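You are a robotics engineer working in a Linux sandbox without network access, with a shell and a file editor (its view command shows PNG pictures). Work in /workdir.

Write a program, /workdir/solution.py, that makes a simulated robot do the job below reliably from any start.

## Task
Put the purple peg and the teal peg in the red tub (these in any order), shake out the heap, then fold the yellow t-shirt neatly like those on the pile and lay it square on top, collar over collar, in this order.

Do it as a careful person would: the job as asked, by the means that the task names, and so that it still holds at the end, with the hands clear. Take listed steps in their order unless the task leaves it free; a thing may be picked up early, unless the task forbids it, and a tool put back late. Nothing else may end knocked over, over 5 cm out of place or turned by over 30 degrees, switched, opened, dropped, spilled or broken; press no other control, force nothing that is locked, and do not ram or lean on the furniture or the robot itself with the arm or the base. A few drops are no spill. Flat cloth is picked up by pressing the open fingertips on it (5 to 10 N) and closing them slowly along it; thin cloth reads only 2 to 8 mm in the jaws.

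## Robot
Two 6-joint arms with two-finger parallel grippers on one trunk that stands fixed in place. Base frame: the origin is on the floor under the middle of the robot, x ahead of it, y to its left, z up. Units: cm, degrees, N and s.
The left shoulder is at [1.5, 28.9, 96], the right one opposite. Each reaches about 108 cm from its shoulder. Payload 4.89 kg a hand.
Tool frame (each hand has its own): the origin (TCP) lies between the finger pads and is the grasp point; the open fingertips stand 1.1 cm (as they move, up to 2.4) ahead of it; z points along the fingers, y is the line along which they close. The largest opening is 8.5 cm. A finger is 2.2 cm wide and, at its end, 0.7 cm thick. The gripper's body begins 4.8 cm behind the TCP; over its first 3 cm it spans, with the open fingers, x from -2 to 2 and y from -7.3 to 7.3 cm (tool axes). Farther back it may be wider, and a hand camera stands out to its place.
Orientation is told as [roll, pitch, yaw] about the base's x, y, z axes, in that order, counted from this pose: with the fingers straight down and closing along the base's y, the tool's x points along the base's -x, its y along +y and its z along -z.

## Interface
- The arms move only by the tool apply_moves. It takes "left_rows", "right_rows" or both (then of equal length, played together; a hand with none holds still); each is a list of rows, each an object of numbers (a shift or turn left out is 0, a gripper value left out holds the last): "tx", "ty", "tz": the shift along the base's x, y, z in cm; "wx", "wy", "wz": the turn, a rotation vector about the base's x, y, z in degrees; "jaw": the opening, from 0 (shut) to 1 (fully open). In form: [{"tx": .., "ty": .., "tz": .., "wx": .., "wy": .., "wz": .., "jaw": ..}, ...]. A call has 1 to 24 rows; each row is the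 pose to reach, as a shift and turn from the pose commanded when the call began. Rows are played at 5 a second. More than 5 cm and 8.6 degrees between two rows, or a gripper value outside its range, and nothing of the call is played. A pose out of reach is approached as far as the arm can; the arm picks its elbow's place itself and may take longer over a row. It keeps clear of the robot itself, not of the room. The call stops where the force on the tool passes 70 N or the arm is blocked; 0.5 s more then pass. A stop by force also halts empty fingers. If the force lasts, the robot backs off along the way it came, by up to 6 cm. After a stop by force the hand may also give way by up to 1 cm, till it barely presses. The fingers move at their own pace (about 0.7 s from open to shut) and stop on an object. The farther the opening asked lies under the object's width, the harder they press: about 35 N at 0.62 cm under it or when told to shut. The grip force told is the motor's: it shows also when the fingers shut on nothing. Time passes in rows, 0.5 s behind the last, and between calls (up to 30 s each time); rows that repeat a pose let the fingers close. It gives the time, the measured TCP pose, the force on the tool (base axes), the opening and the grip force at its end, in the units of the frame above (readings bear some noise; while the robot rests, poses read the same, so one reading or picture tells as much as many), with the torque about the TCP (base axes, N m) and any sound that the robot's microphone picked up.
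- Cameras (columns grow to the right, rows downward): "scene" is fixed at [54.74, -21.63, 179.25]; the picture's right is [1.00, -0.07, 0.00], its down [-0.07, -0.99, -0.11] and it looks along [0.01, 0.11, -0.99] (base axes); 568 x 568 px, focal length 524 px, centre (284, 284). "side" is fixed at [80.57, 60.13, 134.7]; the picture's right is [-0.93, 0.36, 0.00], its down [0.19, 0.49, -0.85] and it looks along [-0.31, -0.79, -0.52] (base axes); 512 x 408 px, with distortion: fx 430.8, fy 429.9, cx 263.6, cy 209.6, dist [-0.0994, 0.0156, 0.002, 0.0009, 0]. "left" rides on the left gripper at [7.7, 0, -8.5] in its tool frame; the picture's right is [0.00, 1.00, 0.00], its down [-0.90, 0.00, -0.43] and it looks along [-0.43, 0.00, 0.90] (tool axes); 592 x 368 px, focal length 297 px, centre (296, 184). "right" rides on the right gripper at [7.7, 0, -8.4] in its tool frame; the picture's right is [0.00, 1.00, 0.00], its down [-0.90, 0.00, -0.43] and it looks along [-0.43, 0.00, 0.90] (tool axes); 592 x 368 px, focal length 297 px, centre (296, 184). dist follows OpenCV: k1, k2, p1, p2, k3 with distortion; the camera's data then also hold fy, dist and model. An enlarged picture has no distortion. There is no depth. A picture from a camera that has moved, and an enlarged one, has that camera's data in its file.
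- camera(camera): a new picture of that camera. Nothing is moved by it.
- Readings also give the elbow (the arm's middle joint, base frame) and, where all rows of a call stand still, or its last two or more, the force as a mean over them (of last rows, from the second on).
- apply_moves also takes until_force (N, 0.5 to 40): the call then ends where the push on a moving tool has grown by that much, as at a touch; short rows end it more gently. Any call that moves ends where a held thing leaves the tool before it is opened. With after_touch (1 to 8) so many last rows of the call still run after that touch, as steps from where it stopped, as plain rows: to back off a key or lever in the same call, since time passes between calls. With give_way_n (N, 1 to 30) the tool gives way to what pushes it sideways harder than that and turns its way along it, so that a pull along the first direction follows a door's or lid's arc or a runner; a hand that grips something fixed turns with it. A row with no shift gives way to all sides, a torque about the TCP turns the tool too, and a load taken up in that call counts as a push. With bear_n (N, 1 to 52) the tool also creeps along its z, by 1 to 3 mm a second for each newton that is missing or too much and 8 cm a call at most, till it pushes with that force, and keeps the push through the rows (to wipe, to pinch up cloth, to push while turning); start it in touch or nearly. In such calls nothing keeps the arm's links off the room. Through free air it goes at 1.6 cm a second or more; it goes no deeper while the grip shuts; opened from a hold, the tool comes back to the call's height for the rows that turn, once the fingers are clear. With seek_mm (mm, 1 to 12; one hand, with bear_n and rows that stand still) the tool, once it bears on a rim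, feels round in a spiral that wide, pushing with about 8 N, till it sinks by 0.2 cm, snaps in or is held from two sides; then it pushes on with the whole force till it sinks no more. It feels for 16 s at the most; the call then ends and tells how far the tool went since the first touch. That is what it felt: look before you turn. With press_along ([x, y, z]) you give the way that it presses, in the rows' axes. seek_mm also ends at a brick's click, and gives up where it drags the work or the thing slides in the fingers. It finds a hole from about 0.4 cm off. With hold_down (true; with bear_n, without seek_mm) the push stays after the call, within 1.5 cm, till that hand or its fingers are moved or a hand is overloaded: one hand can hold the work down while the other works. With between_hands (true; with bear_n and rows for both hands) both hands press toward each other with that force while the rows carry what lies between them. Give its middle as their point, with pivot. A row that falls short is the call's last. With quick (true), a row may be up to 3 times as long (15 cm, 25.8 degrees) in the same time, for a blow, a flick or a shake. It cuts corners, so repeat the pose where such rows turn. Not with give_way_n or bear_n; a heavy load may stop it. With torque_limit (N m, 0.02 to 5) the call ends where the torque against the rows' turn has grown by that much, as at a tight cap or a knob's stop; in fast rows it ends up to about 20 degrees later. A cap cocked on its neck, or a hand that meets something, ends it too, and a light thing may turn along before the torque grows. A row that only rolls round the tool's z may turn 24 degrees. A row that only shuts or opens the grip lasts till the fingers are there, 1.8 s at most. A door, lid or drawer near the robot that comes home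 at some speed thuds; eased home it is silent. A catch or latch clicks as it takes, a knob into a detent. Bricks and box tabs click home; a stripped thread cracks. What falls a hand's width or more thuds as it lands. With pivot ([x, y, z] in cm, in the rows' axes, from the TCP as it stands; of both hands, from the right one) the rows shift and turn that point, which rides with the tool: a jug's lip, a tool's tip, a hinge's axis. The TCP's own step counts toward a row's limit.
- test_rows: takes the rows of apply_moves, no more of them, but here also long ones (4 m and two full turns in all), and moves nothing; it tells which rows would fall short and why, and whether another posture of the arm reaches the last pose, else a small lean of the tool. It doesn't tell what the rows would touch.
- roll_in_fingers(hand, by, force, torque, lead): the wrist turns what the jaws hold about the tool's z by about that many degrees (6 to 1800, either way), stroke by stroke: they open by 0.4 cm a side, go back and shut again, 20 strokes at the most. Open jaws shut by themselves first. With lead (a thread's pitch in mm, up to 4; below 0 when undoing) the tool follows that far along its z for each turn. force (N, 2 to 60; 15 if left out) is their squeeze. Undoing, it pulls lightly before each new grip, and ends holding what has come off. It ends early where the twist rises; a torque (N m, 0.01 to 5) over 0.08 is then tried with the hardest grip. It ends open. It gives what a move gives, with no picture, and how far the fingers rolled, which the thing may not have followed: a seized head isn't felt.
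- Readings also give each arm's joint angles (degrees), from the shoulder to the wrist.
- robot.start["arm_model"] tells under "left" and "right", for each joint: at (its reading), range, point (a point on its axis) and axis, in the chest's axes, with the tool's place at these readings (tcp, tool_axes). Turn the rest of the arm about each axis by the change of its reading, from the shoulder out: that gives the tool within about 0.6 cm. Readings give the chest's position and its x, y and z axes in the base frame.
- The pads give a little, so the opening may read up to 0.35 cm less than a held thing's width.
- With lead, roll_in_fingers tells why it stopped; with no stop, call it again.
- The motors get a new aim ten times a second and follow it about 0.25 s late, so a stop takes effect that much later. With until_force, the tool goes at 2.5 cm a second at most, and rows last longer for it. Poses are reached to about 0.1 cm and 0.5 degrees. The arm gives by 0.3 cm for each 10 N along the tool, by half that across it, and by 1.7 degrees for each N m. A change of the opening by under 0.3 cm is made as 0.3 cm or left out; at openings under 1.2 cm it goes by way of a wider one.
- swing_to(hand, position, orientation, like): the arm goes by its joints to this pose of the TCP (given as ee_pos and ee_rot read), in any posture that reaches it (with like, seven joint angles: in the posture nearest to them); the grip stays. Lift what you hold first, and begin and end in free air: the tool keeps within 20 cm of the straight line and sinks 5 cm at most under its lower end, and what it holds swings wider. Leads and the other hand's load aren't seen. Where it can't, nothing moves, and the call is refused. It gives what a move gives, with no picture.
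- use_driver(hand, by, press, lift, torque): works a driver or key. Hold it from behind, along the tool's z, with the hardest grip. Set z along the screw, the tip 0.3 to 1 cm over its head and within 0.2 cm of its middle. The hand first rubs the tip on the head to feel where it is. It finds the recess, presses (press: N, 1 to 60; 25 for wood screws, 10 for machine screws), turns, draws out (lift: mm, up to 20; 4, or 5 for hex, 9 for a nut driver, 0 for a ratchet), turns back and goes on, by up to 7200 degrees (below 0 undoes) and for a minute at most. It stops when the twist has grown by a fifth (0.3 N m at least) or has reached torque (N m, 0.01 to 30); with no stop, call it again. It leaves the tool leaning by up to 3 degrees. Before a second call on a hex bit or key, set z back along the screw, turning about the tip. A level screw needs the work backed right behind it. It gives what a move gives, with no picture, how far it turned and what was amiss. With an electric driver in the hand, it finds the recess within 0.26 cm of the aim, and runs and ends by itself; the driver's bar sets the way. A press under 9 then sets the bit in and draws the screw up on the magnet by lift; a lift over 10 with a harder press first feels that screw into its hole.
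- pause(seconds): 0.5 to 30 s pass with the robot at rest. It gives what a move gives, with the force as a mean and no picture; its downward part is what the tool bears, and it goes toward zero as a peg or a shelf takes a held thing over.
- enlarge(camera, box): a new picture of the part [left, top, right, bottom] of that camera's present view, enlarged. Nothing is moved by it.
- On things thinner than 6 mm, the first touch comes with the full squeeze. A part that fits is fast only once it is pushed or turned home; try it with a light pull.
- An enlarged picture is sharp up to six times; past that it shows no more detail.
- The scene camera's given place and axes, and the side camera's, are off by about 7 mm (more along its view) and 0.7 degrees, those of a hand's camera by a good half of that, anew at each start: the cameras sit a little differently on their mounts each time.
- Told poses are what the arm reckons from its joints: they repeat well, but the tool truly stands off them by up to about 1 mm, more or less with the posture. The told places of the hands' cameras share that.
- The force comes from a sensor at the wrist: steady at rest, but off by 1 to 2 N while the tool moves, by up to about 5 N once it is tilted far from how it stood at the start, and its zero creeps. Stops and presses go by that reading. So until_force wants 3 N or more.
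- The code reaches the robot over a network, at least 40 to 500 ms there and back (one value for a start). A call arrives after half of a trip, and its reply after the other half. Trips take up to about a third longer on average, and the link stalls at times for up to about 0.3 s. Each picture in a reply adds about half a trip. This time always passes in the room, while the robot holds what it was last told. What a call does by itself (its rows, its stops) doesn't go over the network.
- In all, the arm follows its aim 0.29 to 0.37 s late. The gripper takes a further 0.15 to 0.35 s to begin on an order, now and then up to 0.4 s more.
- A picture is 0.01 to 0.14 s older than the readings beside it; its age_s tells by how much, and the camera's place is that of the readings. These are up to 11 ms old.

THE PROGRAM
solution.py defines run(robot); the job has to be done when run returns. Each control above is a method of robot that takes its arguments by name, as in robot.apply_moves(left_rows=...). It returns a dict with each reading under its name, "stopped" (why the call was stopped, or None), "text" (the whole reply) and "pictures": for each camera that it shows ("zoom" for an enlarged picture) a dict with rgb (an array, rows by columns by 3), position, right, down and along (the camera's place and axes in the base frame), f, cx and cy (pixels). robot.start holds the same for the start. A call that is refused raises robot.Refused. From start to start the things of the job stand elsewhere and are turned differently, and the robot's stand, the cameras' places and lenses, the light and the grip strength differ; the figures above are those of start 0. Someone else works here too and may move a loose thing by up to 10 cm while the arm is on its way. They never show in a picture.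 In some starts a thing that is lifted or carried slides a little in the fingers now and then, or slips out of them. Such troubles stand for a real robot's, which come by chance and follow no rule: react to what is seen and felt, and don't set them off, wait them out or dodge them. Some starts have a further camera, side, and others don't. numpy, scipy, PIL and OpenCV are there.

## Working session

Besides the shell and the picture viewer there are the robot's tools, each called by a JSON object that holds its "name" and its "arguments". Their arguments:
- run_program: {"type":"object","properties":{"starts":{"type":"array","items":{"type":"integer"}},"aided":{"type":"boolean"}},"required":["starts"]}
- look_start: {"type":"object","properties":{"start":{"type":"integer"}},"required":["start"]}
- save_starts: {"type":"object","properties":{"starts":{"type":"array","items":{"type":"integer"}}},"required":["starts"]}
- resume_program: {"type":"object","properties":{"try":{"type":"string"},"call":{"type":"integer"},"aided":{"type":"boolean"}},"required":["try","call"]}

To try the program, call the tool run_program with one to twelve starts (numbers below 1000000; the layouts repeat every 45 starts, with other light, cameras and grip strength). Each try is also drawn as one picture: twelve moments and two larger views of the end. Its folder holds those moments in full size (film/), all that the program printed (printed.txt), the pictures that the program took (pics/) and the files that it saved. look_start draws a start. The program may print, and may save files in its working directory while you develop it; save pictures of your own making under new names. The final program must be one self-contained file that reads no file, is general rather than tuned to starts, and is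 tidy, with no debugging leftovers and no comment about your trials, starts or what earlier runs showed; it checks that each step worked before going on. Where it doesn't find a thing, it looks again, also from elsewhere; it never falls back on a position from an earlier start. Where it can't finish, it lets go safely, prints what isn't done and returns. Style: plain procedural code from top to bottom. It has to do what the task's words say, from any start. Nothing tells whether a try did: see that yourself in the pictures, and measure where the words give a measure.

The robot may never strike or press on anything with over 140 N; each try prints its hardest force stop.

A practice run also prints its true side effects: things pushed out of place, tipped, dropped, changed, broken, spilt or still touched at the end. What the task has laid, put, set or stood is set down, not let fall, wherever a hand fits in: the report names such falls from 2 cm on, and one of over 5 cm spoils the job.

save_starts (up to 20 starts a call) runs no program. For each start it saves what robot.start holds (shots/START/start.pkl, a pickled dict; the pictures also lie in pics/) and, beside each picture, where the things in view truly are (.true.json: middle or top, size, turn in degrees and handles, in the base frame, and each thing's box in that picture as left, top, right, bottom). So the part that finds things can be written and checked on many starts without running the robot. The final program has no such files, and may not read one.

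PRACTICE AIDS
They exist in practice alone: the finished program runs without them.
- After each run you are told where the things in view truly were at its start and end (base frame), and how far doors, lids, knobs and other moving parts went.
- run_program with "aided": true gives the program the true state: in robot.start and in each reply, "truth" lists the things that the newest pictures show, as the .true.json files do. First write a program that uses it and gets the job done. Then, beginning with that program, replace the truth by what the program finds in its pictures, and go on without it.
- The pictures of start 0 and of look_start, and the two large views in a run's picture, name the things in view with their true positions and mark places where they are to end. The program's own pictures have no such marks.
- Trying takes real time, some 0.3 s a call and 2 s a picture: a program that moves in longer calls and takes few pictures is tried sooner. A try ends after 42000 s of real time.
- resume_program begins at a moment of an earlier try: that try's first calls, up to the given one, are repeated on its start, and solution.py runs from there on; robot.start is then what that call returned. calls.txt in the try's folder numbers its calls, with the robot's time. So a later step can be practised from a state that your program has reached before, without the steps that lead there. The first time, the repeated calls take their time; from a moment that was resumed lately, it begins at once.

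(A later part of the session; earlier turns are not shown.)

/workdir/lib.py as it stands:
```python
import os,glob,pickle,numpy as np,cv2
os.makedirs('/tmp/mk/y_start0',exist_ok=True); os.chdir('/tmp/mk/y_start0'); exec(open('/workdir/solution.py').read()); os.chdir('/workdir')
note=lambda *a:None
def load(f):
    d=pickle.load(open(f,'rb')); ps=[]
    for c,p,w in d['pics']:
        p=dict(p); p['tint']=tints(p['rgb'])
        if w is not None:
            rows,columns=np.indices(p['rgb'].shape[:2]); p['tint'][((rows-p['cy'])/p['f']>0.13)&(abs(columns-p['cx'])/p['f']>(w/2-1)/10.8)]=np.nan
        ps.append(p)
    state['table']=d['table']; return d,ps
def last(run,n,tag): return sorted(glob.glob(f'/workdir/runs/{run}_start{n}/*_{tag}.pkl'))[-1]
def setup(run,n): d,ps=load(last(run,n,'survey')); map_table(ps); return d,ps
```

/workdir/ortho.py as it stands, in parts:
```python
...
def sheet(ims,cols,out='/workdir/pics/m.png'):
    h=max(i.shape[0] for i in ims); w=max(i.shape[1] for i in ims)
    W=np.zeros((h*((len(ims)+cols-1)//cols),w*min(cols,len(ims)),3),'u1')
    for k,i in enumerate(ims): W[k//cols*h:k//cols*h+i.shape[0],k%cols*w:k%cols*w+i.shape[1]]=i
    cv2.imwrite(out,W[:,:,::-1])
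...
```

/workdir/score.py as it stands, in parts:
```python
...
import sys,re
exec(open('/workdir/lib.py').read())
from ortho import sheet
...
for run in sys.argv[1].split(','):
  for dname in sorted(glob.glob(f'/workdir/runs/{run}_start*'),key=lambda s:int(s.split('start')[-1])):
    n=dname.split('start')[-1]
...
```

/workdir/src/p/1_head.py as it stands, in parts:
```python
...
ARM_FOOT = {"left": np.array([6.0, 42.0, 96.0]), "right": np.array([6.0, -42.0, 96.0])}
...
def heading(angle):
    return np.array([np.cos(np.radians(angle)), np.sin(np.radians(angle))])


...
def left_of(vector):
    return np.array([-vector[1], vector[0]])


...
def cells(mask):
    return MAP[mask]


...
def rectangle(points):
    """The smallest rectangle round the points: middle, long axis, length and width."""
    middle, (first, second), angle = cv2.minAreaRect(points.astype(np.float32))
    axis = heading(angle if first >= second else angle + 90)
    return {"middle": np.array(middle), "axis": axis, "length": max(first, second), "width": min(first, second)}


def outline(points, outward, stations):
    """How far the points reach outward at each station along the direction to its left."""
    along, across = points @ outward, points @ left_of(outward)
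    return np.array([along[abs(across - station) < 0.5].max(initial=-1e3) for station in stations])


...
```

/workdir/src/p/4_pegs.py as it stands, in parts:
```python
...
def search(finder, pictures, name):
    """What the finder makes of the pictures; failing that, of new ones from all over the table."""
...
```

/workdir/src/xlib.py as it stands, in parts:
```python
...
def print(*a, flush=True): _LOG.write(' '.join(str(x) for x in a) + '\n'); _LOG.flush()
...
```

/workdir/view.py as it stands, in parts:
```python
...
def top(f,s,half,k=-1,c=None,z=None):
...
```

View /workdir/pics/m.png

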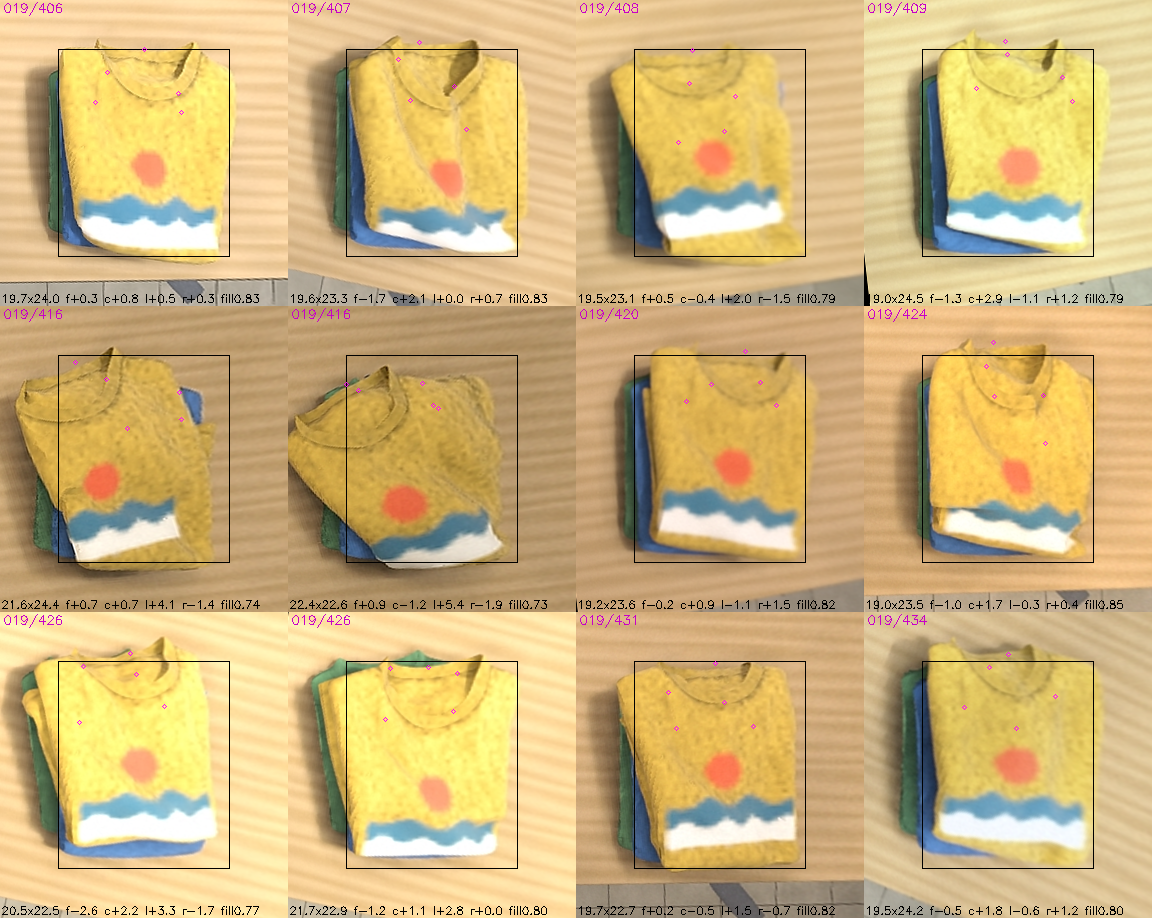

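```bash
cd /workdir; python3 - <<'EOF'
import pickle,glob,cv2
from ortho import sheet
ims=[]
for n in (426,416,408,409,407,434):
    for f in sorted(glob.glob(f'runs/019_start{n}/*_drag.pkl'))[:1]:
        p=pickle.load(open(f,'rb'))['pics'][-1][1]; im=p['rgb'][20:330,110:500].copy(); im=cv2.resize(im,None,fx=1.3,fy=1.3,interpolation=cv2.INTER_CUBIC); cv2.putText(im,str(n),(3,14),0,.5,(255,0,255)); ims.append(im)
sheet(ims,3)
EOF
python3 /tmp/cal3.py 019 | cut -c1-220; grep -h 'drag<draw_onto' runs/019_start426/log.txt | cut -c1-250; ls runs/019_start426/film
```

```text
019 406 0 e -10.2 true e -14.4 sw  1.2 miss  1.3 pred -3.9 y  -3.0 ang   1.2 mid [0.2 0.2] size [22.31 18.15] true c [-0.5   0.34] bundle 24.2 17.6 shove [0. 0.] lean [28.   8.6] goal [-9.72 -6.18]
019 407 0 e  -3.3 true e  -7.2 sw -0.4 miss  1.0 pred -4.1 y  -5.1 ang   4.1 mid [ 1.88 -0.41] size [20.92 18.21] true c [0.28 0.3 ] bundle 22.3 18.7 shove [-0.08 -0.05] lean [37.5 14.7] goal [-8.8  -7.38]
019 408 0 e  -8.7 true e -13.5 sw -1.5 miss 11.5 pred -3.4 y   6.5 ang   9.4 mid [-0.54  1.7 ] size [21.61 17.52] true c [-1.35  0.86] bundle 24.3 15.4 shove [0. 0.] lean [57.1 10.3] goal [-9.15 -5.96]
019 409 0 e -18.0 true e -21.6 sw  3.1 miss  1.6 pred -3.7 y  -3.7 ang  -1.4 mid [ 1.92 -1.07] size [21.91 17.43] true c [ 1.03 -0.43] bundle 22.8 17.0 shove [0. 0.] lean [29.6  4.2] goal [-8.68 -7.12]
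019 416 0 e -10.2 true e -11.4 sw -1.5 miss 16.8 pred  0.5 y   9.8 ang   9.4 mid [-0.4   2.74] size [22.64 19.58] true c [-1.22  1.38] bundle 24.4 16.7 shove [0. 0.] lean [55.8 12.3] goal [-10.22  -6.42]
019 416 1 e  -4.2 true e  -3.7 sw -1.5 miss 12.9 pred  2.5 y  10.9 ang  12.6 mid [-1.26  3.33] size [20.11 20.5 ] true c [-1.15  1.82] bundle 22.4 19.9 shove [0. 0.] lean [52.2 15.1] goal [-8.75 -7.61]
019 420 0 e -12.9 true e -26.7 sw  1.8 miss  1.5 pred -3.9 y  -7.3 ang  -2.0 mid [ 0.42 -1.14] size [21.72 17.47] true c [ 0.3  -0.81] bundle 24.0 17.7 shove [0. 0.] lean [29.7  3.7] goal [-9.44 -6.66]
019 424 0 e -12.3 true e -14.7 sw  1.9 miss  0.8 pred -3.5 y  -6.6 ang  -2.2 mid [ 1.34 -0.16] size [21.75 17.75] true c [0.55 0.44] bundle 23.3 18.5 shove [0. 0.] lean [18.8  6.8] goal [-9.51 -7.27]
019 426 0 e   0.2 true e   0.3 sw -1.1 miss  0.5 pred -4.0 y  -4.4 ang   2.8 mid [-0.27  0.57] size [20.17 17.8 ] true c [-0.35  0.28] bundle 22.4 17.7 shove [-2.36 -1.32] lean [22.4  9.8] goal [-9.21 -6.5 ]
019 426 1 e  -6.3 true e  -2.1 sw  0.5 miss  0.5 pred -3.6 y  -1.6 ang   3.0 mid [0.72 1.4 ] size [20.9  19.58] true c [0.49 1.27] bundle 21.1 19.2 shove [0. 0.] lean [23.   8.7] goal [-8.27 -6.92]
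019 431 0 e -20.9 true e -25.3 sw  3.8 miss  1.6 pred -3.6 y   3.0 ang   7.1 mid [-0.46  1.05] size [21.14 18.04] true c [-0.22  0.35] bundle 23.3 16.8 shove [0. 0.] lean [42.8  9.1] goal [-8.8  -6.38]
019 434 0 e -31.2 true e -40.6 sw  5.4 miss  4.5 pred -4.7 y  -3.3 ang  -0.4 mid [ 0.83 -0.76] size [22.02 17.98] true c [ 1.36 -0.4 ] bundle 23.7 17.7 shove [0. 0.] lean [54.   4.3] goal [-9.27 -4.26]
first y mean -1.42 sd 5.51 [-3.67  0.41  1.81  1.27] res 2.63
first ang mean 2.82 sd 4.31 [ 0.29 -0.32 -1.91  0.21] res 2.81
first mid x mean 0.49 sd 0.91 [ 0.97  0.06  0.31 -0.02] res 0.78
first mid y mean 0.27 sd 1.20 [0.94 0.26 0.94 0.36] res 0.65
all y mean -0.40 sd 6.09 [-1.1   0.91  3.77  1.63] res 2.54
all ang mean 3.65 sd 4.77 [4.23 0.58 1.78 0.95] res 2.69
all mid x mean 0.37 sd 0.97 [ 0.17 -0.14 -0.51 -0.19] res 0.73
all mid y mean 0.62 sd 1.40 [1.49 0.33 1.19 0.39] res 0.70
  . drag<draw_onto_pile n22  clk 278.3 real 5452 | [ 52.   36.  112.1  -0.4  -0.1  -0.2] F[ 0.  -0.9  0. ] w8.51 | [103.9 -32.4  88.4  -7.3  22.2   9.8] F[ 0.6 -0.3  0.3] w0.61  
  . drag<draw_onto_pile n7  clk 284.1 real 5755 | [ 86.9  -0.7 108.7 -55.1  11.8 -17.1] F[ 0.5 -0.2  0.4] w8.51 | [103.2 -48.7  79.6 -23.2  19.5   4.8] F[-0.2  1.5  1.1] w0.61  
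  . drag<draw_onto_pile n19  clk 377.1 real 7399 | [ 52.1  36.  112.1  -0.3  -0.1  -0.1] F[ 0.  -1.1 -1. ] w8.51 | [104.8 -33.7  88.4 -11.   22.9   8.8] F[-0.3 -0.1 -0.4] w0.42  
  . drag<draw_onto_pile n7  clk 382.7 real 7568 | [ 86.3  -0.4 109.2 -55.   13.7 -19.7] F[ 0.4  0.  -0.2] w8.51 | [102.7 -51.1  79.6 -31.   19.8   2.2] F[0.4 0.7 1.8] w0.42  
00_0s.png
01_26s.png
02_42s.png
03_70s.png
04_95s.png
05_115s.png
06_145s.png
07_170s.png
08_218s.png
09_278s.png
10_328s.png
11_393s.png
```

View /workdir/pics/m.png

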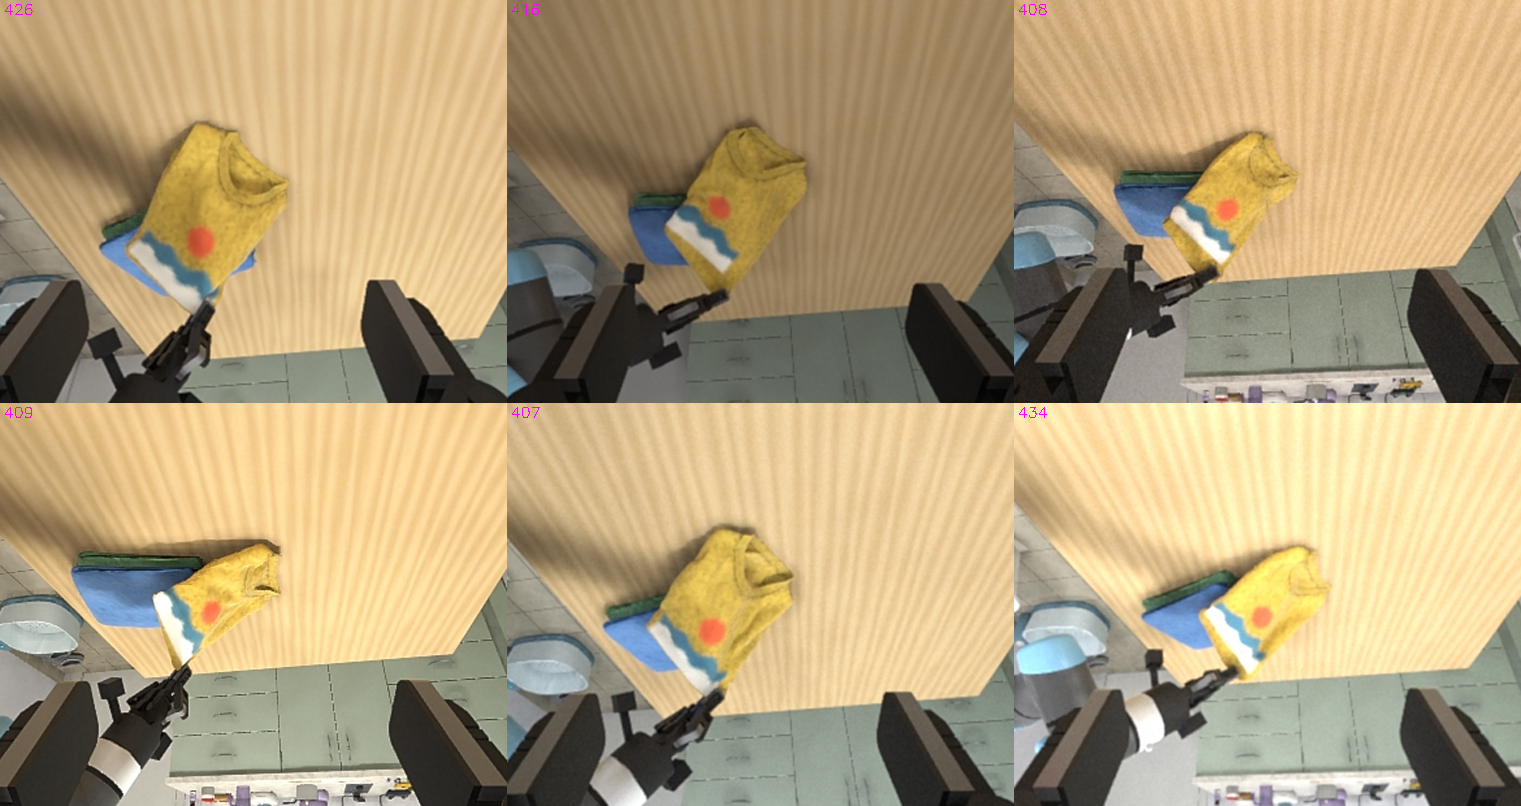

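```bash
cd /workdir; python3 /tmp/neck.py 019 | head -12; python3 /tmp/shear.py 019; python3 - <<'EOF'
import pickle,glob
for f in sorted(glob.glob('/workdir/runs/019_start426/*.pkl'))[-12:]:
    t=pickle.load(open(f,'rb'))['truth']; b=t.get('folded blue t-shirt'); print(f[-14:],b and (b['centre'],b['yaw']))
EOF
python3 view.py 6 6 22 lay2,side,bundle 019 416,408,426
```

```text
019_start406 [ 0.7  0.5  0.7  0.1  1.1  0.8  0.8 -0.7 -0.7  0.   0.4  0.2]
019_start407 [-0.1  0.7  0.3  0.1 -0.   0.2  0.2 -1.7 -1.6 -2.3 -1.3 -1.6]
019_start408 [-0.   0.5  0.1 -0.  -0.1  0.3  0.2 -2.3 -1.9 -0.9  0.2  0.2]
019_start409 [ 1.1  0.7 -0.9  0.  -1.5  1.1  1.  -1.2 -1.3 -2.1 -1.5 -2. ]
019_start416 [ 0.6  0.8 -1.4 -0.3 -2.1  0.7  1.  -2.9 -3.3 -2.5 -2.8 -1.9]
019_start420 [ 0.7  0.8  0.1  0.   0.3  0.9  0.8 -0.3 -0.4  0.8  1.4  0.9]
019_start424 [ 0.3  1.4  0.9 -0.2  1.4  0.4  0.5 -2.1 -2.3 -2.5 -2.2 -2.5]
019_start426 [ 1.6 -0.2  0.5  0.2  0.9  1.9  1.9  0.7  0.7  0.8  2.4  2.5]
019_start431 [1.5 0.2 0.  0.1 0.1 1.5 1.6 0.2 0.1 0.5 1.3 0.9]
019_start434 [ 0.2 -0.1  0.4  0.1  0.7  0.3  0.1 -1.3 -1.2 -0.5 -0.8 -1.1]
019 mean [ 0.7  0.5  0.1  0.   0.1  0.8  0.8 -1.2 -1.2 -0.9 -0.3 -0.5] 
    sd   [0.6 0.4 0.7 0.2 1.1 0.5 0.6 1.1 1.1 1.3 1.6 1.5]
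019_start406 [-0.8 -0.1  0.7] [-1.1 -0.   0.7] [-0.3 -0.2 -0.1] [-0.2  0.4 -0.4]
019_start407 [ 0.4 -0.8  2.1] [-0.8 -1.2  1.7] [ 0.8 -0.5  2.3] [ 0.7 -0.3  1.3]
019_start408 [ 0.  -1.2  2.9] [-2.2 -1.6  1.8] [-1.1 -1.2  0.9] [-0.6 -0.4 -0.2]
019_start409 [-4.6 -2.3  0.7] [-5.1 -2.   1.3] [-3.1 -1.5  2. ] [-1.7 -0.6  1.7]
019_start416 [-3.  -4.7  2.5] [-4.1 -4.4  3.3] [-4.1 -4.5  3. ] [-3.3 -4.1  3.5]
019_start420 [-0.8 -1.2  0.3] [-1.8 -1.3  0.3] [-2.7 -1.  -0.8] [-0.4  0.  -1.3]
019_start424 [-0.8 -2.   1.9] [-2.  -1.7  2.3] [-1.3 -1.1  2.5] [-0.4 -1.2  2.1]
019_start426 [-0.6 -0.8 -0.7] [-1.5 -0.8 -0.6] [-1.  -0.4 -0.8] [ 0.1 -0.3 -2.5]
019_start431 [-0.3 -2.4 -0.2] [-0.6 -2.2 -0.1] [-0.3 -1.4 -0.5] [ 1.2 -0.4 -1.5]
019_start434 [-1.2  1.4  1.2] [-1.7  1.4  1.2] [-1.3  2.3  0.5] [-0.7  2.8  0.8]
019 mean [-1.2 -1.4  1.1 -2.1 -1.4  1.2 -1.4 -0.9  0.9 -0.5 -0.4  0.3] 
    sd   [1.4 1.5 1.1 1.4 1.4 1.1 1.4 1.6 1.4 1.2 1.6 1.8]
 hem-neck [-2.3 -3.3 -2.3 -0.9] [1.8 2.2 2.2 2.7]  sleeves-neck [-2.6 -2.6 -1.9 -0.8]
26/14_side.pkl ([101.2, -37.6, 77.1], -25.0)
26/15_side.pkl ([101.2, -37.6, 77.1], -25.0)
/16_bundle.pkl ([101.2, -37.6, 77.1], -25.0)
26/18_pile.pkl ([101.2, -37.6, 77.1], -25.0)
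/19_bundle.pkl ([101.2, -37.6, 77.1], -25.0)
26/20_drag.pkl ([101.2, -37.6, 77.1], -25.0)
26/21_laid.pkl ([101.4, -40.3, 77.1], -33.0)
/23_bundle.pkl ([101.4, -40.3, 77.1], -33.0)
26/25_pile.pkl ([101.4, -40.3, 77.1], -33.0)
/26_bundle.pkl ([101.4, -40.3, 77.1], -33.0)
26/27_drag.pkl ([101.4, -40.3, 77.1], -33.0)
26/28_laid.pkl ([101.4, -40.3, 77.1], -33.0)
```

View /workdir/pics/m.png

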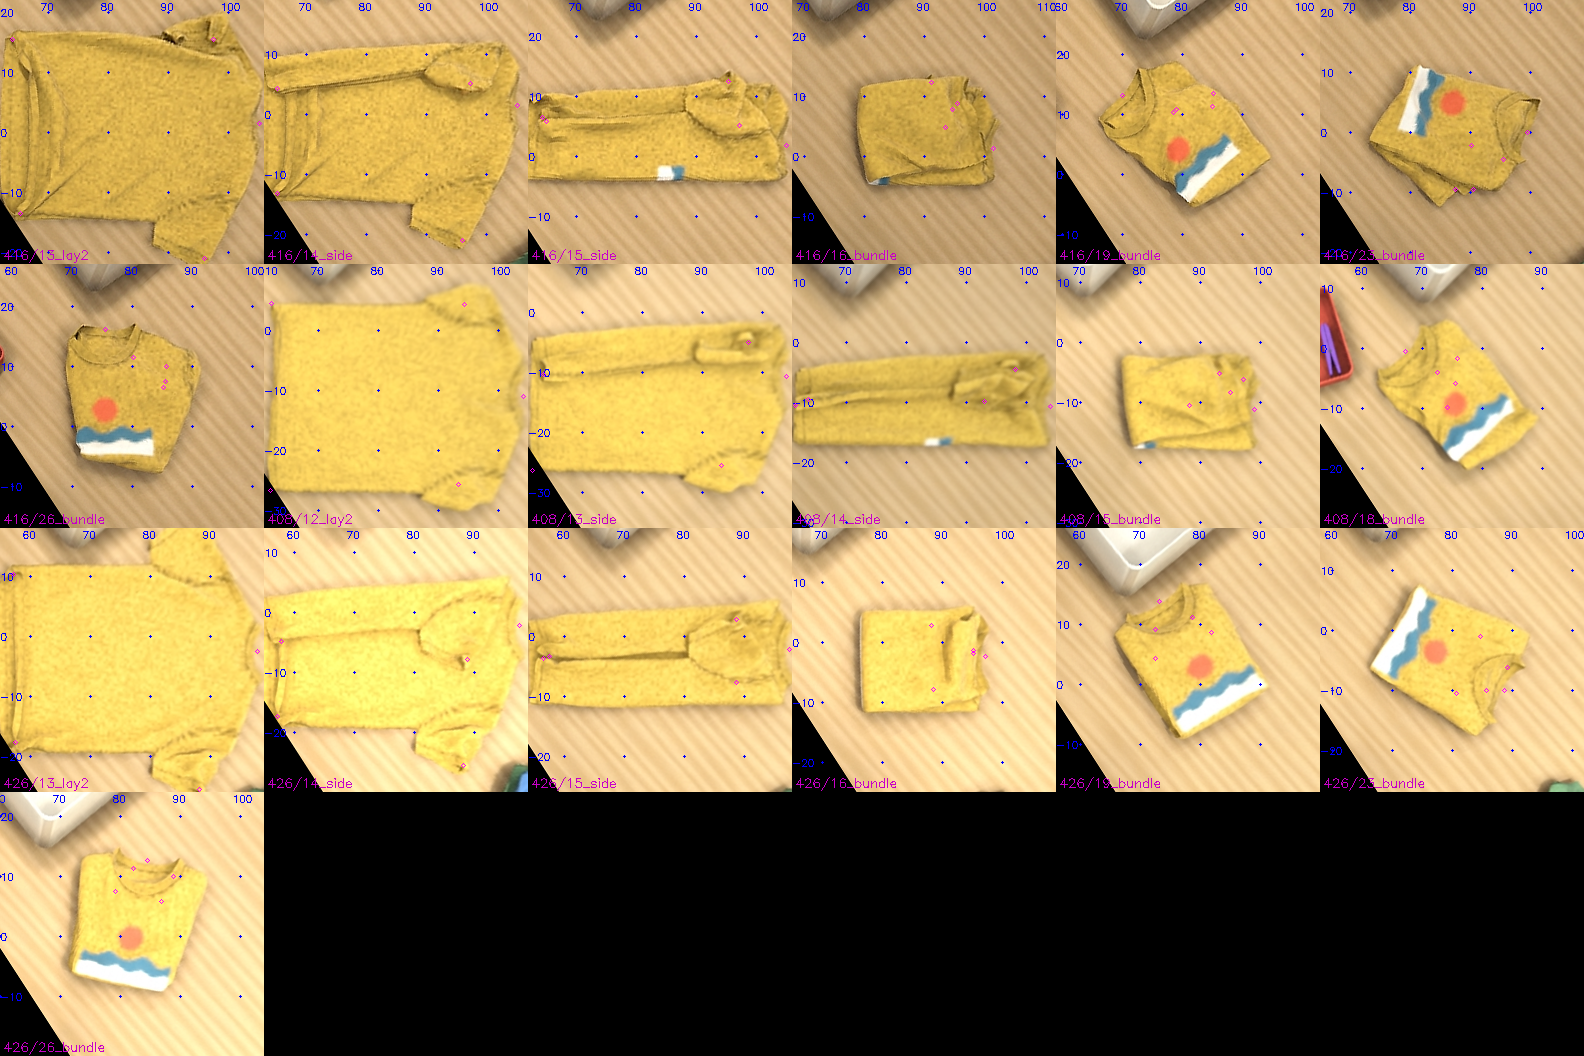

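```bash
cd /workdir; cat > /tmp/edge.py <<'EOF'
import re,sys
exec(open('/workdir/lib.py').read())
np.set_printoptions(precision=2,suppress=True,linewidth=220)
def arr(s): return np.array([float(x) for x in s.split()])
def M(f):
    d=pickle.load(open(f,'rb')); return np.unpackbits(d['mask'])[:480*600].reshape(480,600)>0, d
R={0:[],1:[]}
for run in sys.argv[1].split(','):
  for dn in sorted(glob.glob(f'/workdir/runs/{run}_start*')):
    t=open(dn+'/log.txt').read().replace('[ ','[').replace(' ]',']')
    F=[(float(a),float(b),arr(c),arr(o),heading(float(x))) for o,x,a,b,c in re.findall(r'\nframe \{origin:\[(.*?)\] axis:<(\S+)> width:(\S+) length:(\S+) middle:\[.*?\] sides:\[(.*?)\]',t)]
    S=re.findall(r'\nside (left|right) \{(.+?)\} \[(.*?)\] <(\S+)>',t); fs=sorted(glob.glob(dn+'/*_side.pkl'))
    if len(S)!=2 or len(fs)!=2: continue
    W,L,sides,o,ax=F[-1]; m0,d0=M(sorted(glob.glob(dn+'/*_lay2.pkl'))[-1]); out=[]
    for k in (0,1):
        sg=1-2*k; line=arr(S[k][2]); ow=heading(float(S[k][3])); m,d=M(fs[k])
        up=np.median(outline(cells(m)-line,ow,-sg*L*np.linspace(.5,.85,7))); lo=np.median(outline(cells(m)-line,ow,-sg*np.linspace(2,12,6)))
        g=arr(re.search(('left','right')[k]+r':\[(.*?)\]',S[k][1])[1]); rad=(g-line)@ow
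        far=np.linalg.norm(g-2*(rad-1.35)*ow-ARM_FOOT[('left','right')[k]][:2])
        sh=np.median(outline(cells(m0)-o,sg*left_of(ax),-sg*np.linspace(19,23,3)))
        R[k].append([up,lo,sides[k]-L/2,rad,far,(g-o)@ax,sh-W/2,(sides[k]-sides[1-k])/2]); out.append(np.array(R[k][-1]))
    print(dn[-12:],*out)
for k in (0,1):
    r=np.array(R[k]); print(k,'mean',r.mean(0),'sd',r.std(0)); print(np.corrcoef(r.T)[:2])
    for cols in ([2],[3],[2,4],[2,5],[2,6]):
        X=np.c_[np.ones(len(r)),r[:,cols]]; w=np.linalg.lstsq(X,r[:,0],rcond=None)[0]; print('   ',cols,w,(r[:,0]-X@w).std().round(2))
EOF
python3 /tmp/edge.py 016,017,018,019
```

```text
016_start270 [ 0.54  0.3   0.43 12.51 99.35 31.15 -0.11  0.95] [-0.45 -0.21 -1.47 12.61 94.24 32.49 -0.15 -0.95]
/017_start26 [-0.82  0.03 -1.09 10.25 99.51 33.29  0.02  0.04] [ -0.55  -0.1   -1.17  12.5  103.92  34.18   0.32  -0.04]
/017_start27 [-0.22 -0.53  2.39 14.63 99.56 30.37 -0.11  0.54] [ 0.65  0.93  1.3  15.33 93.95 33.34 -0.05 -0.54]
/017_start28 [ 0.12 -0.34  1.53 13.52 97.14 32.44  0.05  0.35] [ 0.72  0.59  0.82 14.86 93.74 33.75 -0.04 -0.35]
/017_start29 [ -0.21  -0.27   1.4   13.02 108.89  29.59   0.11   1.02] [ -0.03   0.32  -0.64  12.23 100.05  32.25   0.24  -1.02]
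017_start315 [  0.16   0.12   2.62  13.73 103.1   31.2   -0.03   0.  ] [ 0.45 -0.3   2.62 16.   93.82 31.2   0.27  0.  ]
017_start318 [ -1.24  -0.26  -0.95  10.12 105.56  32.17   0.11   0.31] [-0.25 -0.55 -1.57 11.86 96.28 32.74  0.14 -0.31]
017_start319 [  0.2    0.09   2.55  13.7  101.27  31.67   0.02   0.33] [ 0.44  0.57  1.89 15.3  87.82 31.85  0.18 -0.33]
017_start323 [ 0.27  0.01  1.54 12.99 97.91 32.04  0.24  0.9 ] [ 0.64  0.58 -0.27 13.48 90.2  32.14 -0.29 -0.9 ]
017_start326 [ -0.69  -0.8    2.51  14.84 101.45  33.67   0.32   0.89] [  0.17  -0.     0.72  15.42 102.03  33.82   0.15  -0.89]
017_start329 [-1.3  -0.91  1.18 12.57 95.42 29.65 -0.16  1.27] [ 0.22  0.33 -1.37 11.92 91.62 32.71  0.05 -1.27]
017_start335 [ 0.49 -0.08  1.07 13.61 97.74 33.2  -0.05  0.19] [ 0.55  0.3   0.68 15.2  96.79 34.3   0.4  -0.19]
017_start337 [ 1.    0.81  1.18 12.57 96.07 32.83 -0.07  1.32] [-0.42 -0.04 -1.46 11.84 86.38 32.    0.22 -1.32]
018_start363 [ -1.48  -0.94  -1.7    9.31 105.4   33.81   0.04  -0.42] [ 0.01  0.45 -0.86 10.86 93.07 32.3   0.2   0.42]
018_start368 [ 0.1   0.13  2.74 15.24 97.8  32.72  0.12  1.21] [ 0.06 -0.41  0.33 14.52 88.94 33.96  0.07 -1.21]
018_start369 [ -0.62  -1.65   2.05  14.87 100.19  32.66  -0.09   0.74] [ 0.63  0.45  0.57 14.46 92.6  33.94  0.11 -0.74]
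018_start371 [ -1.03  -1.36   2.55  14.89 100.74  32.51  -0.05   1.26] [ 1.06  1.12  0.04 13.09 99.66 33.86 -0.14 -1.26]
018_start373 [ -0.18  -0.3    1.92  13.72 102.39  32.19  -0.26   0.74] [ 0.78  0.68  0.45 13.67 98.59 32.69 -0.48 -0.74]
018_start376 [ -1.75  -0.56  -1.21  10.33 106.28  34.49   0.12   0.38] [-0.68 -0.54 -1.98 10.15 90.49 33.6   0.13 -0.38]
018_start377 [-0.09 -0.4   2.75 15.18 94.44 32.93  0.21  1.03] [ 0.45  0.09  0.7  14.78 89.55 34.09 -0.06 -1.03]
018_start380 [-0.45 -0.26  3.54 15.31 99.54 30.46  0.15  0.64] [ 1.48  1.43  2.25 15.46 96.12 31.32  0.12 -0.64]
018_start385 [  0.16  -0.43  -0.55  11.65 101.79  35.17  -0.02  -0.56] [  0.39   0.33   0.57  15.92 104.25  34.42   0.02   0.56]
018_start386 [-1.09 -1.1   0.8  12.81 99.21 29.86  0.14  1.26] [ 0.97  0.85 -1.71 10.51 98.58 33.2   0.05 -1.26]
018_start389 [ -0.26   0.08  -1.34   9.61 108.42  34.74  -0.07  -0.59] [-0.28 -0.91 -0.16 13.6  98.45 30.94  0.2   0.59]
019_start406 [ -0.67   0.03   2.88  14.62 101.03  33.01   0.02   1.14] [ 0.03 -0.    0.59 15.12 94.48 33.45 -0.1  -1.14]
019_start407 [ -0.11   0.02  -0.34   9.93 101.05  33.96  -0.07  -0.02] [ 0.85  0.85 -0.3  14.2  97.68 30.24 -0.13  0.02]
019_start408 [ -0.88  -0.68  -2.01   7.91 102.9   34.27   0.08  -0.13] [-1.2  -1.2  -1.75 11.9  94.07 32.03  0.13  0.13]
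019_start409 [-0.3  -0.76 -0.95  9.36 99.99 33.16  0.19 -1.49] [ 0.18  0.02  2.03 16.77 89.86 31.87  0.2   1.49]
019_start416 [  0.49   0.16  -2.62   8.11 100.16  35.87  -0.26  -2.1 ] [ -0.29  -0.37   1.58  17.52 104.28  33.58   0.1    2.1 ]
019_start420 [ -0.63  -0.83   2.98  14.42 102.93  32.78   0.08   0.29] [ 0.62  0.03  2.39 16.79 89.47 33.48  0.14 -0.29]
019_start424 [ 0.98  0.39  1.45 12.39 98.38 31.54 -0.42  1.44] [ 0.37  0.09 -1.43 13.33 90.39 31.29 -0.07 -1.44]
019_start426 [-0.59 -0.72  2.82 15.   96.2  32.49  0.11  0.93] [ 0.65  0.81  0.96 15.94 93.02 33.4   0.14 -0.93]
019_start431 [-0.99 -0.74 -2.3   7.92 98.05 33.34 -0.03  0.07] [  0.08   0.03  -2.44  11.22 101.17  34.36  -0.03  -0.07]
019_start434 [ -0.44  -1.04  -0.35  10.56 107.29  32.23   0.11   0.67] [  0.56   0.06  -1.69  11.97 100.85  34.37  -0.02  -0.67]
0 mean [ -0.34  -0.38   0.87  12.39 100.8   32.57   0.01   0.43] sd [0.66 0.53 1.77 2.31 3.58 1.5  0.15 0.78]
[[ 1.    0.7   0.22  0.2  -0.33 -0.01 -0.37 -0.01]
 [ 0.7   1.   -0.   -0.06 -0.13  0.07 -0.28 -0.03]]
    [2] [-0.41  0.08] 0.65
    [3] [-1.04  0.06] 0.65
    [2, 4] [ 4.9   0.05 -0.05] 0.62
    [2, 5] [-2.77  0.12  0.07] 0.64
    [2, 6] [-0.41  0.1  -1.79] 0.59
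1 mean [ 0.26  0.18  0.01 13.83 95.19 32.92  0.06 -0.43] sd [0.55 0.56 1.39 1.93 4.89 1.12 0.17 0.78]
[[ 1.    0.86  0.47  0.35  0.01  0.   -0.33 -0.27]
 [ 0.86  1.    0.29  0.16  0.04  0.01 -0.32 -0.32]]
    [2] [0.26 0.19] 0.48
    [3] [-1.13  0.1 ] 0.51
    [2, 4] [-0.58  0.19  0.01] 0.48
    [2, 5] [-0.37  0.19  0.02] 0.48
    [2, 6] [ 0.33  0.2  -1.24] 0.43
```

```bash
cd /workdir; cat src/v17.py; python3 - <<'EOF'
import glob,cv2,sys
sys.argv=['x']
from view import top
from ortho import sheet
ims=[]
for run in ('017','018','019'):
    for d in sorted(glob.glob(f'runs/{run}_start*')):
        fs=sorted(glob.glob(d+'/*_bundle.pkl'))
        if fs:
            im=top('/workdir/'+fs[0],7,14,0,z=76)
            if d.split('start')[-1] in ('26','319','335','337','371','426'): cv2.rectangle(im,(0,0),(im.shape[1]-1,im.shape[0]-1),(255,0,0),3)
            ims.append(im)
sheet(ims,8)
EOF
```

```text
VARIANTS = {n: dict(FORCE_AGAIN=1) for n in (319, 318, 326, 323, 335, 329, 337, 315, 26, 27, 28, 29)}
```

View /workdir/pics/m.png

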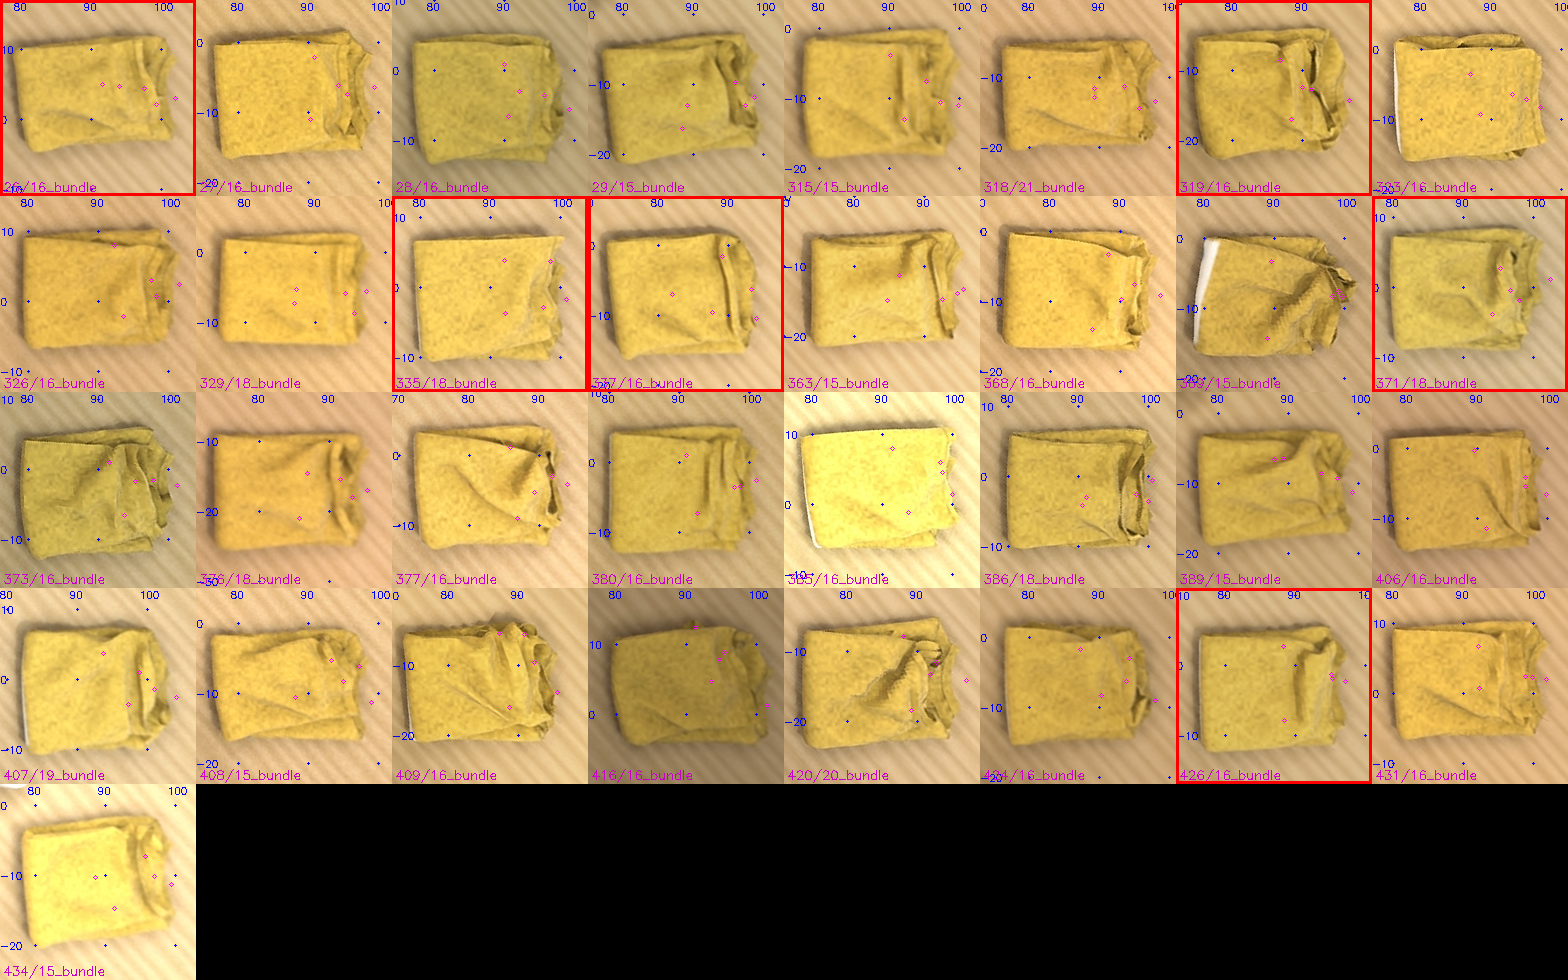

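```bash
cd /workdir; for v in 014 015 016 017; do echo == $v; grep -n '^def ' bak/p_$v/5_cloth.py | sed -n '/see_folded/,$p' | tr '\n' ' '; echo; grep -h 'DRAG_LIFT' bak/p_$v/1_head.py; done; sed -n '/^def see_stack/,/^def run/p' bak/p_014/5_cloth.py | head -90; cat src/v14.py src/v15.py src/v16.py src/v13.py
```

```text
== 014
333:def see_folded(axis): 341:def turn_over(axis): 371:def drag_path(start, first, goal, last, trail): 396:def draw_onto_pile(axis): 425:def see_stacked(): 433:def stack_shirt(axis): 440:def run(robot): 
DRAG_LIFT = 6.0
== 015
361:def see_folded(axis, front_up): 374:def turn_over(axis): 404:def drag_path(start, first, goal, last, trail): 429:def draw_onto_pile(axis): 460:def see_stacked(): 468:def stack_shirt(axis): 475:def run(robot): 
DRAG_LIFT = 10.0
== 016
361:def see_folded(axis, front_up): 374:def turn_over(axis): 404:def drag_path(start, first, goal, last, trail): 429:def collar_bearing(shirt, axis): 436:def drag(places, yaws, goal): 448:def draw_onto_pile(axis): 484:def check_stack(): 495:def stack_shirt(axis): 502:def run(robot): 
DRAG_LIFT = 7.0
== 017
362:def see_folded(axis, front_up): 375:def lay_for_drag(axis, front_up): 405:def held_corner(grip, folded): 410:def drag_path(corner, axis, goal, new_axis): 438:def drag(places, turns, yaw, lean, goal, floor): 451:def trailing_error(expected, axis): 459:def draw_onto_pile(axis): 491:def see_stack(): 505:def draw_off_pile(): 525:def stack_shirt(axis): 541:def run(robot): 
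DRAG_LIFT = 8.5
def see_stacked():
    pile = state["pile"]
    shirt = find_folded(pile_pictures(), pile["height"] + 1.2)
    laid = measure_shirt(shirt, pile["axis"])
    note("laid", laid, "off", axes_of(pile["axis"]) @ (laid["middle"] - pile["middle"])); snap("laid", shirt)  #dev
    return laid


def stack_shirt(axis):
    axis = persist(turn_over, axis)
    locate_pile()
    persist(draw_onto_pile, axis)
    see_stacked()


def run(robot):
_CV = {'std': {}, 'small': dict(CORNER_OPENING=3.9, CORNER_FOLLOW=1.0), 'push': dict(CORNER_FOLLOW=1.35), 'tilt': dict(CORNER_TILT=22., CORNER_FOLLOW=0.9)}
VARIANTS = {180 + n: dict(WIDTH_MARGIN=w, TAPER=t, FLIP_DRAG=f, HEM_OPENING=h, **_CV[c]) for n, w, t, c, f, h in [
    (0, -0.3, 0.8, 'tilt', 3., 4.2), (3, -1.1, 1.4, 'std', 7., 4.2), (4, -0.3, 2.0, 'small', 3., 5.2), (9, -1.1, 0.8, 'std', 7., 5.2),
    (10, -0.3, 1.4, 'std', 3., 4.2), (5, -1.1, 2.0, 'tilt', 7., 5.2), (8, -0.3, 0.8, 'small', 7., 4.2), (12, -1.1, 1.4, 'push', 3., 5.2),
    (13, -0.3, 2.0, 'push', 7., 4.2), (15, -1.1, 0.8, 'small', 3., 4.2), (18, -0.3, 1.4, 'tilt', 7., 5.2), (19, -1.1, 2.0, 'std', 3., 4.2)]}
VARIANTS = {n: dict(DRAG_LIFT=l, DRAG_DESCENT=d, FORCE_REDO=int(n in (229, 239))) for n, l, d in [
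    (229, 8., 1.6), (230, 8., .8), (233, 10., 1.6), (238, 10., .8), (239, 12., 1.6), (236, 12., .8),
    (20, 8., .8), (21, 10., 1.6), (22, 12., .8), (23, 8., 1.6), (24, 10., .8), (25, 12., 1.6)]}
VARIANTS = {n: dict(SWERVE_ADD=b) for n, b in {294: 3, 292: 3, 283: 3, 274: -3, 278: -3, 290: -3}.items()}
VARIANTS = {n: dict(FLIP=f, DRAG_LIFT=l, CORNER_TWIST=t, LENGTH_MARGIN=1.2 if f != 'H' else 0.5) for n, f, l, t in [
    (139, 'C', 10., 0.), (152, 'C', 14., 90.), (149, 'C', 6., 40.), (135, 'H', 6., 90.), (136, 'H', 10., 40.), (138, 'H', 14., 90.),
    (142, 'H', 20., 40.), (145, 'H', 10., 0.), (146, 'H', 10., 90.), (137, 'F', 14., 40.), (144, 'F', 6., 0.), (141, 'F', 14., 0.)]}
VARIANTS[138]['SIDE_STATION'] = 5.5; VARIANTS[146]['SIDE_STATION'] = 6.5
```

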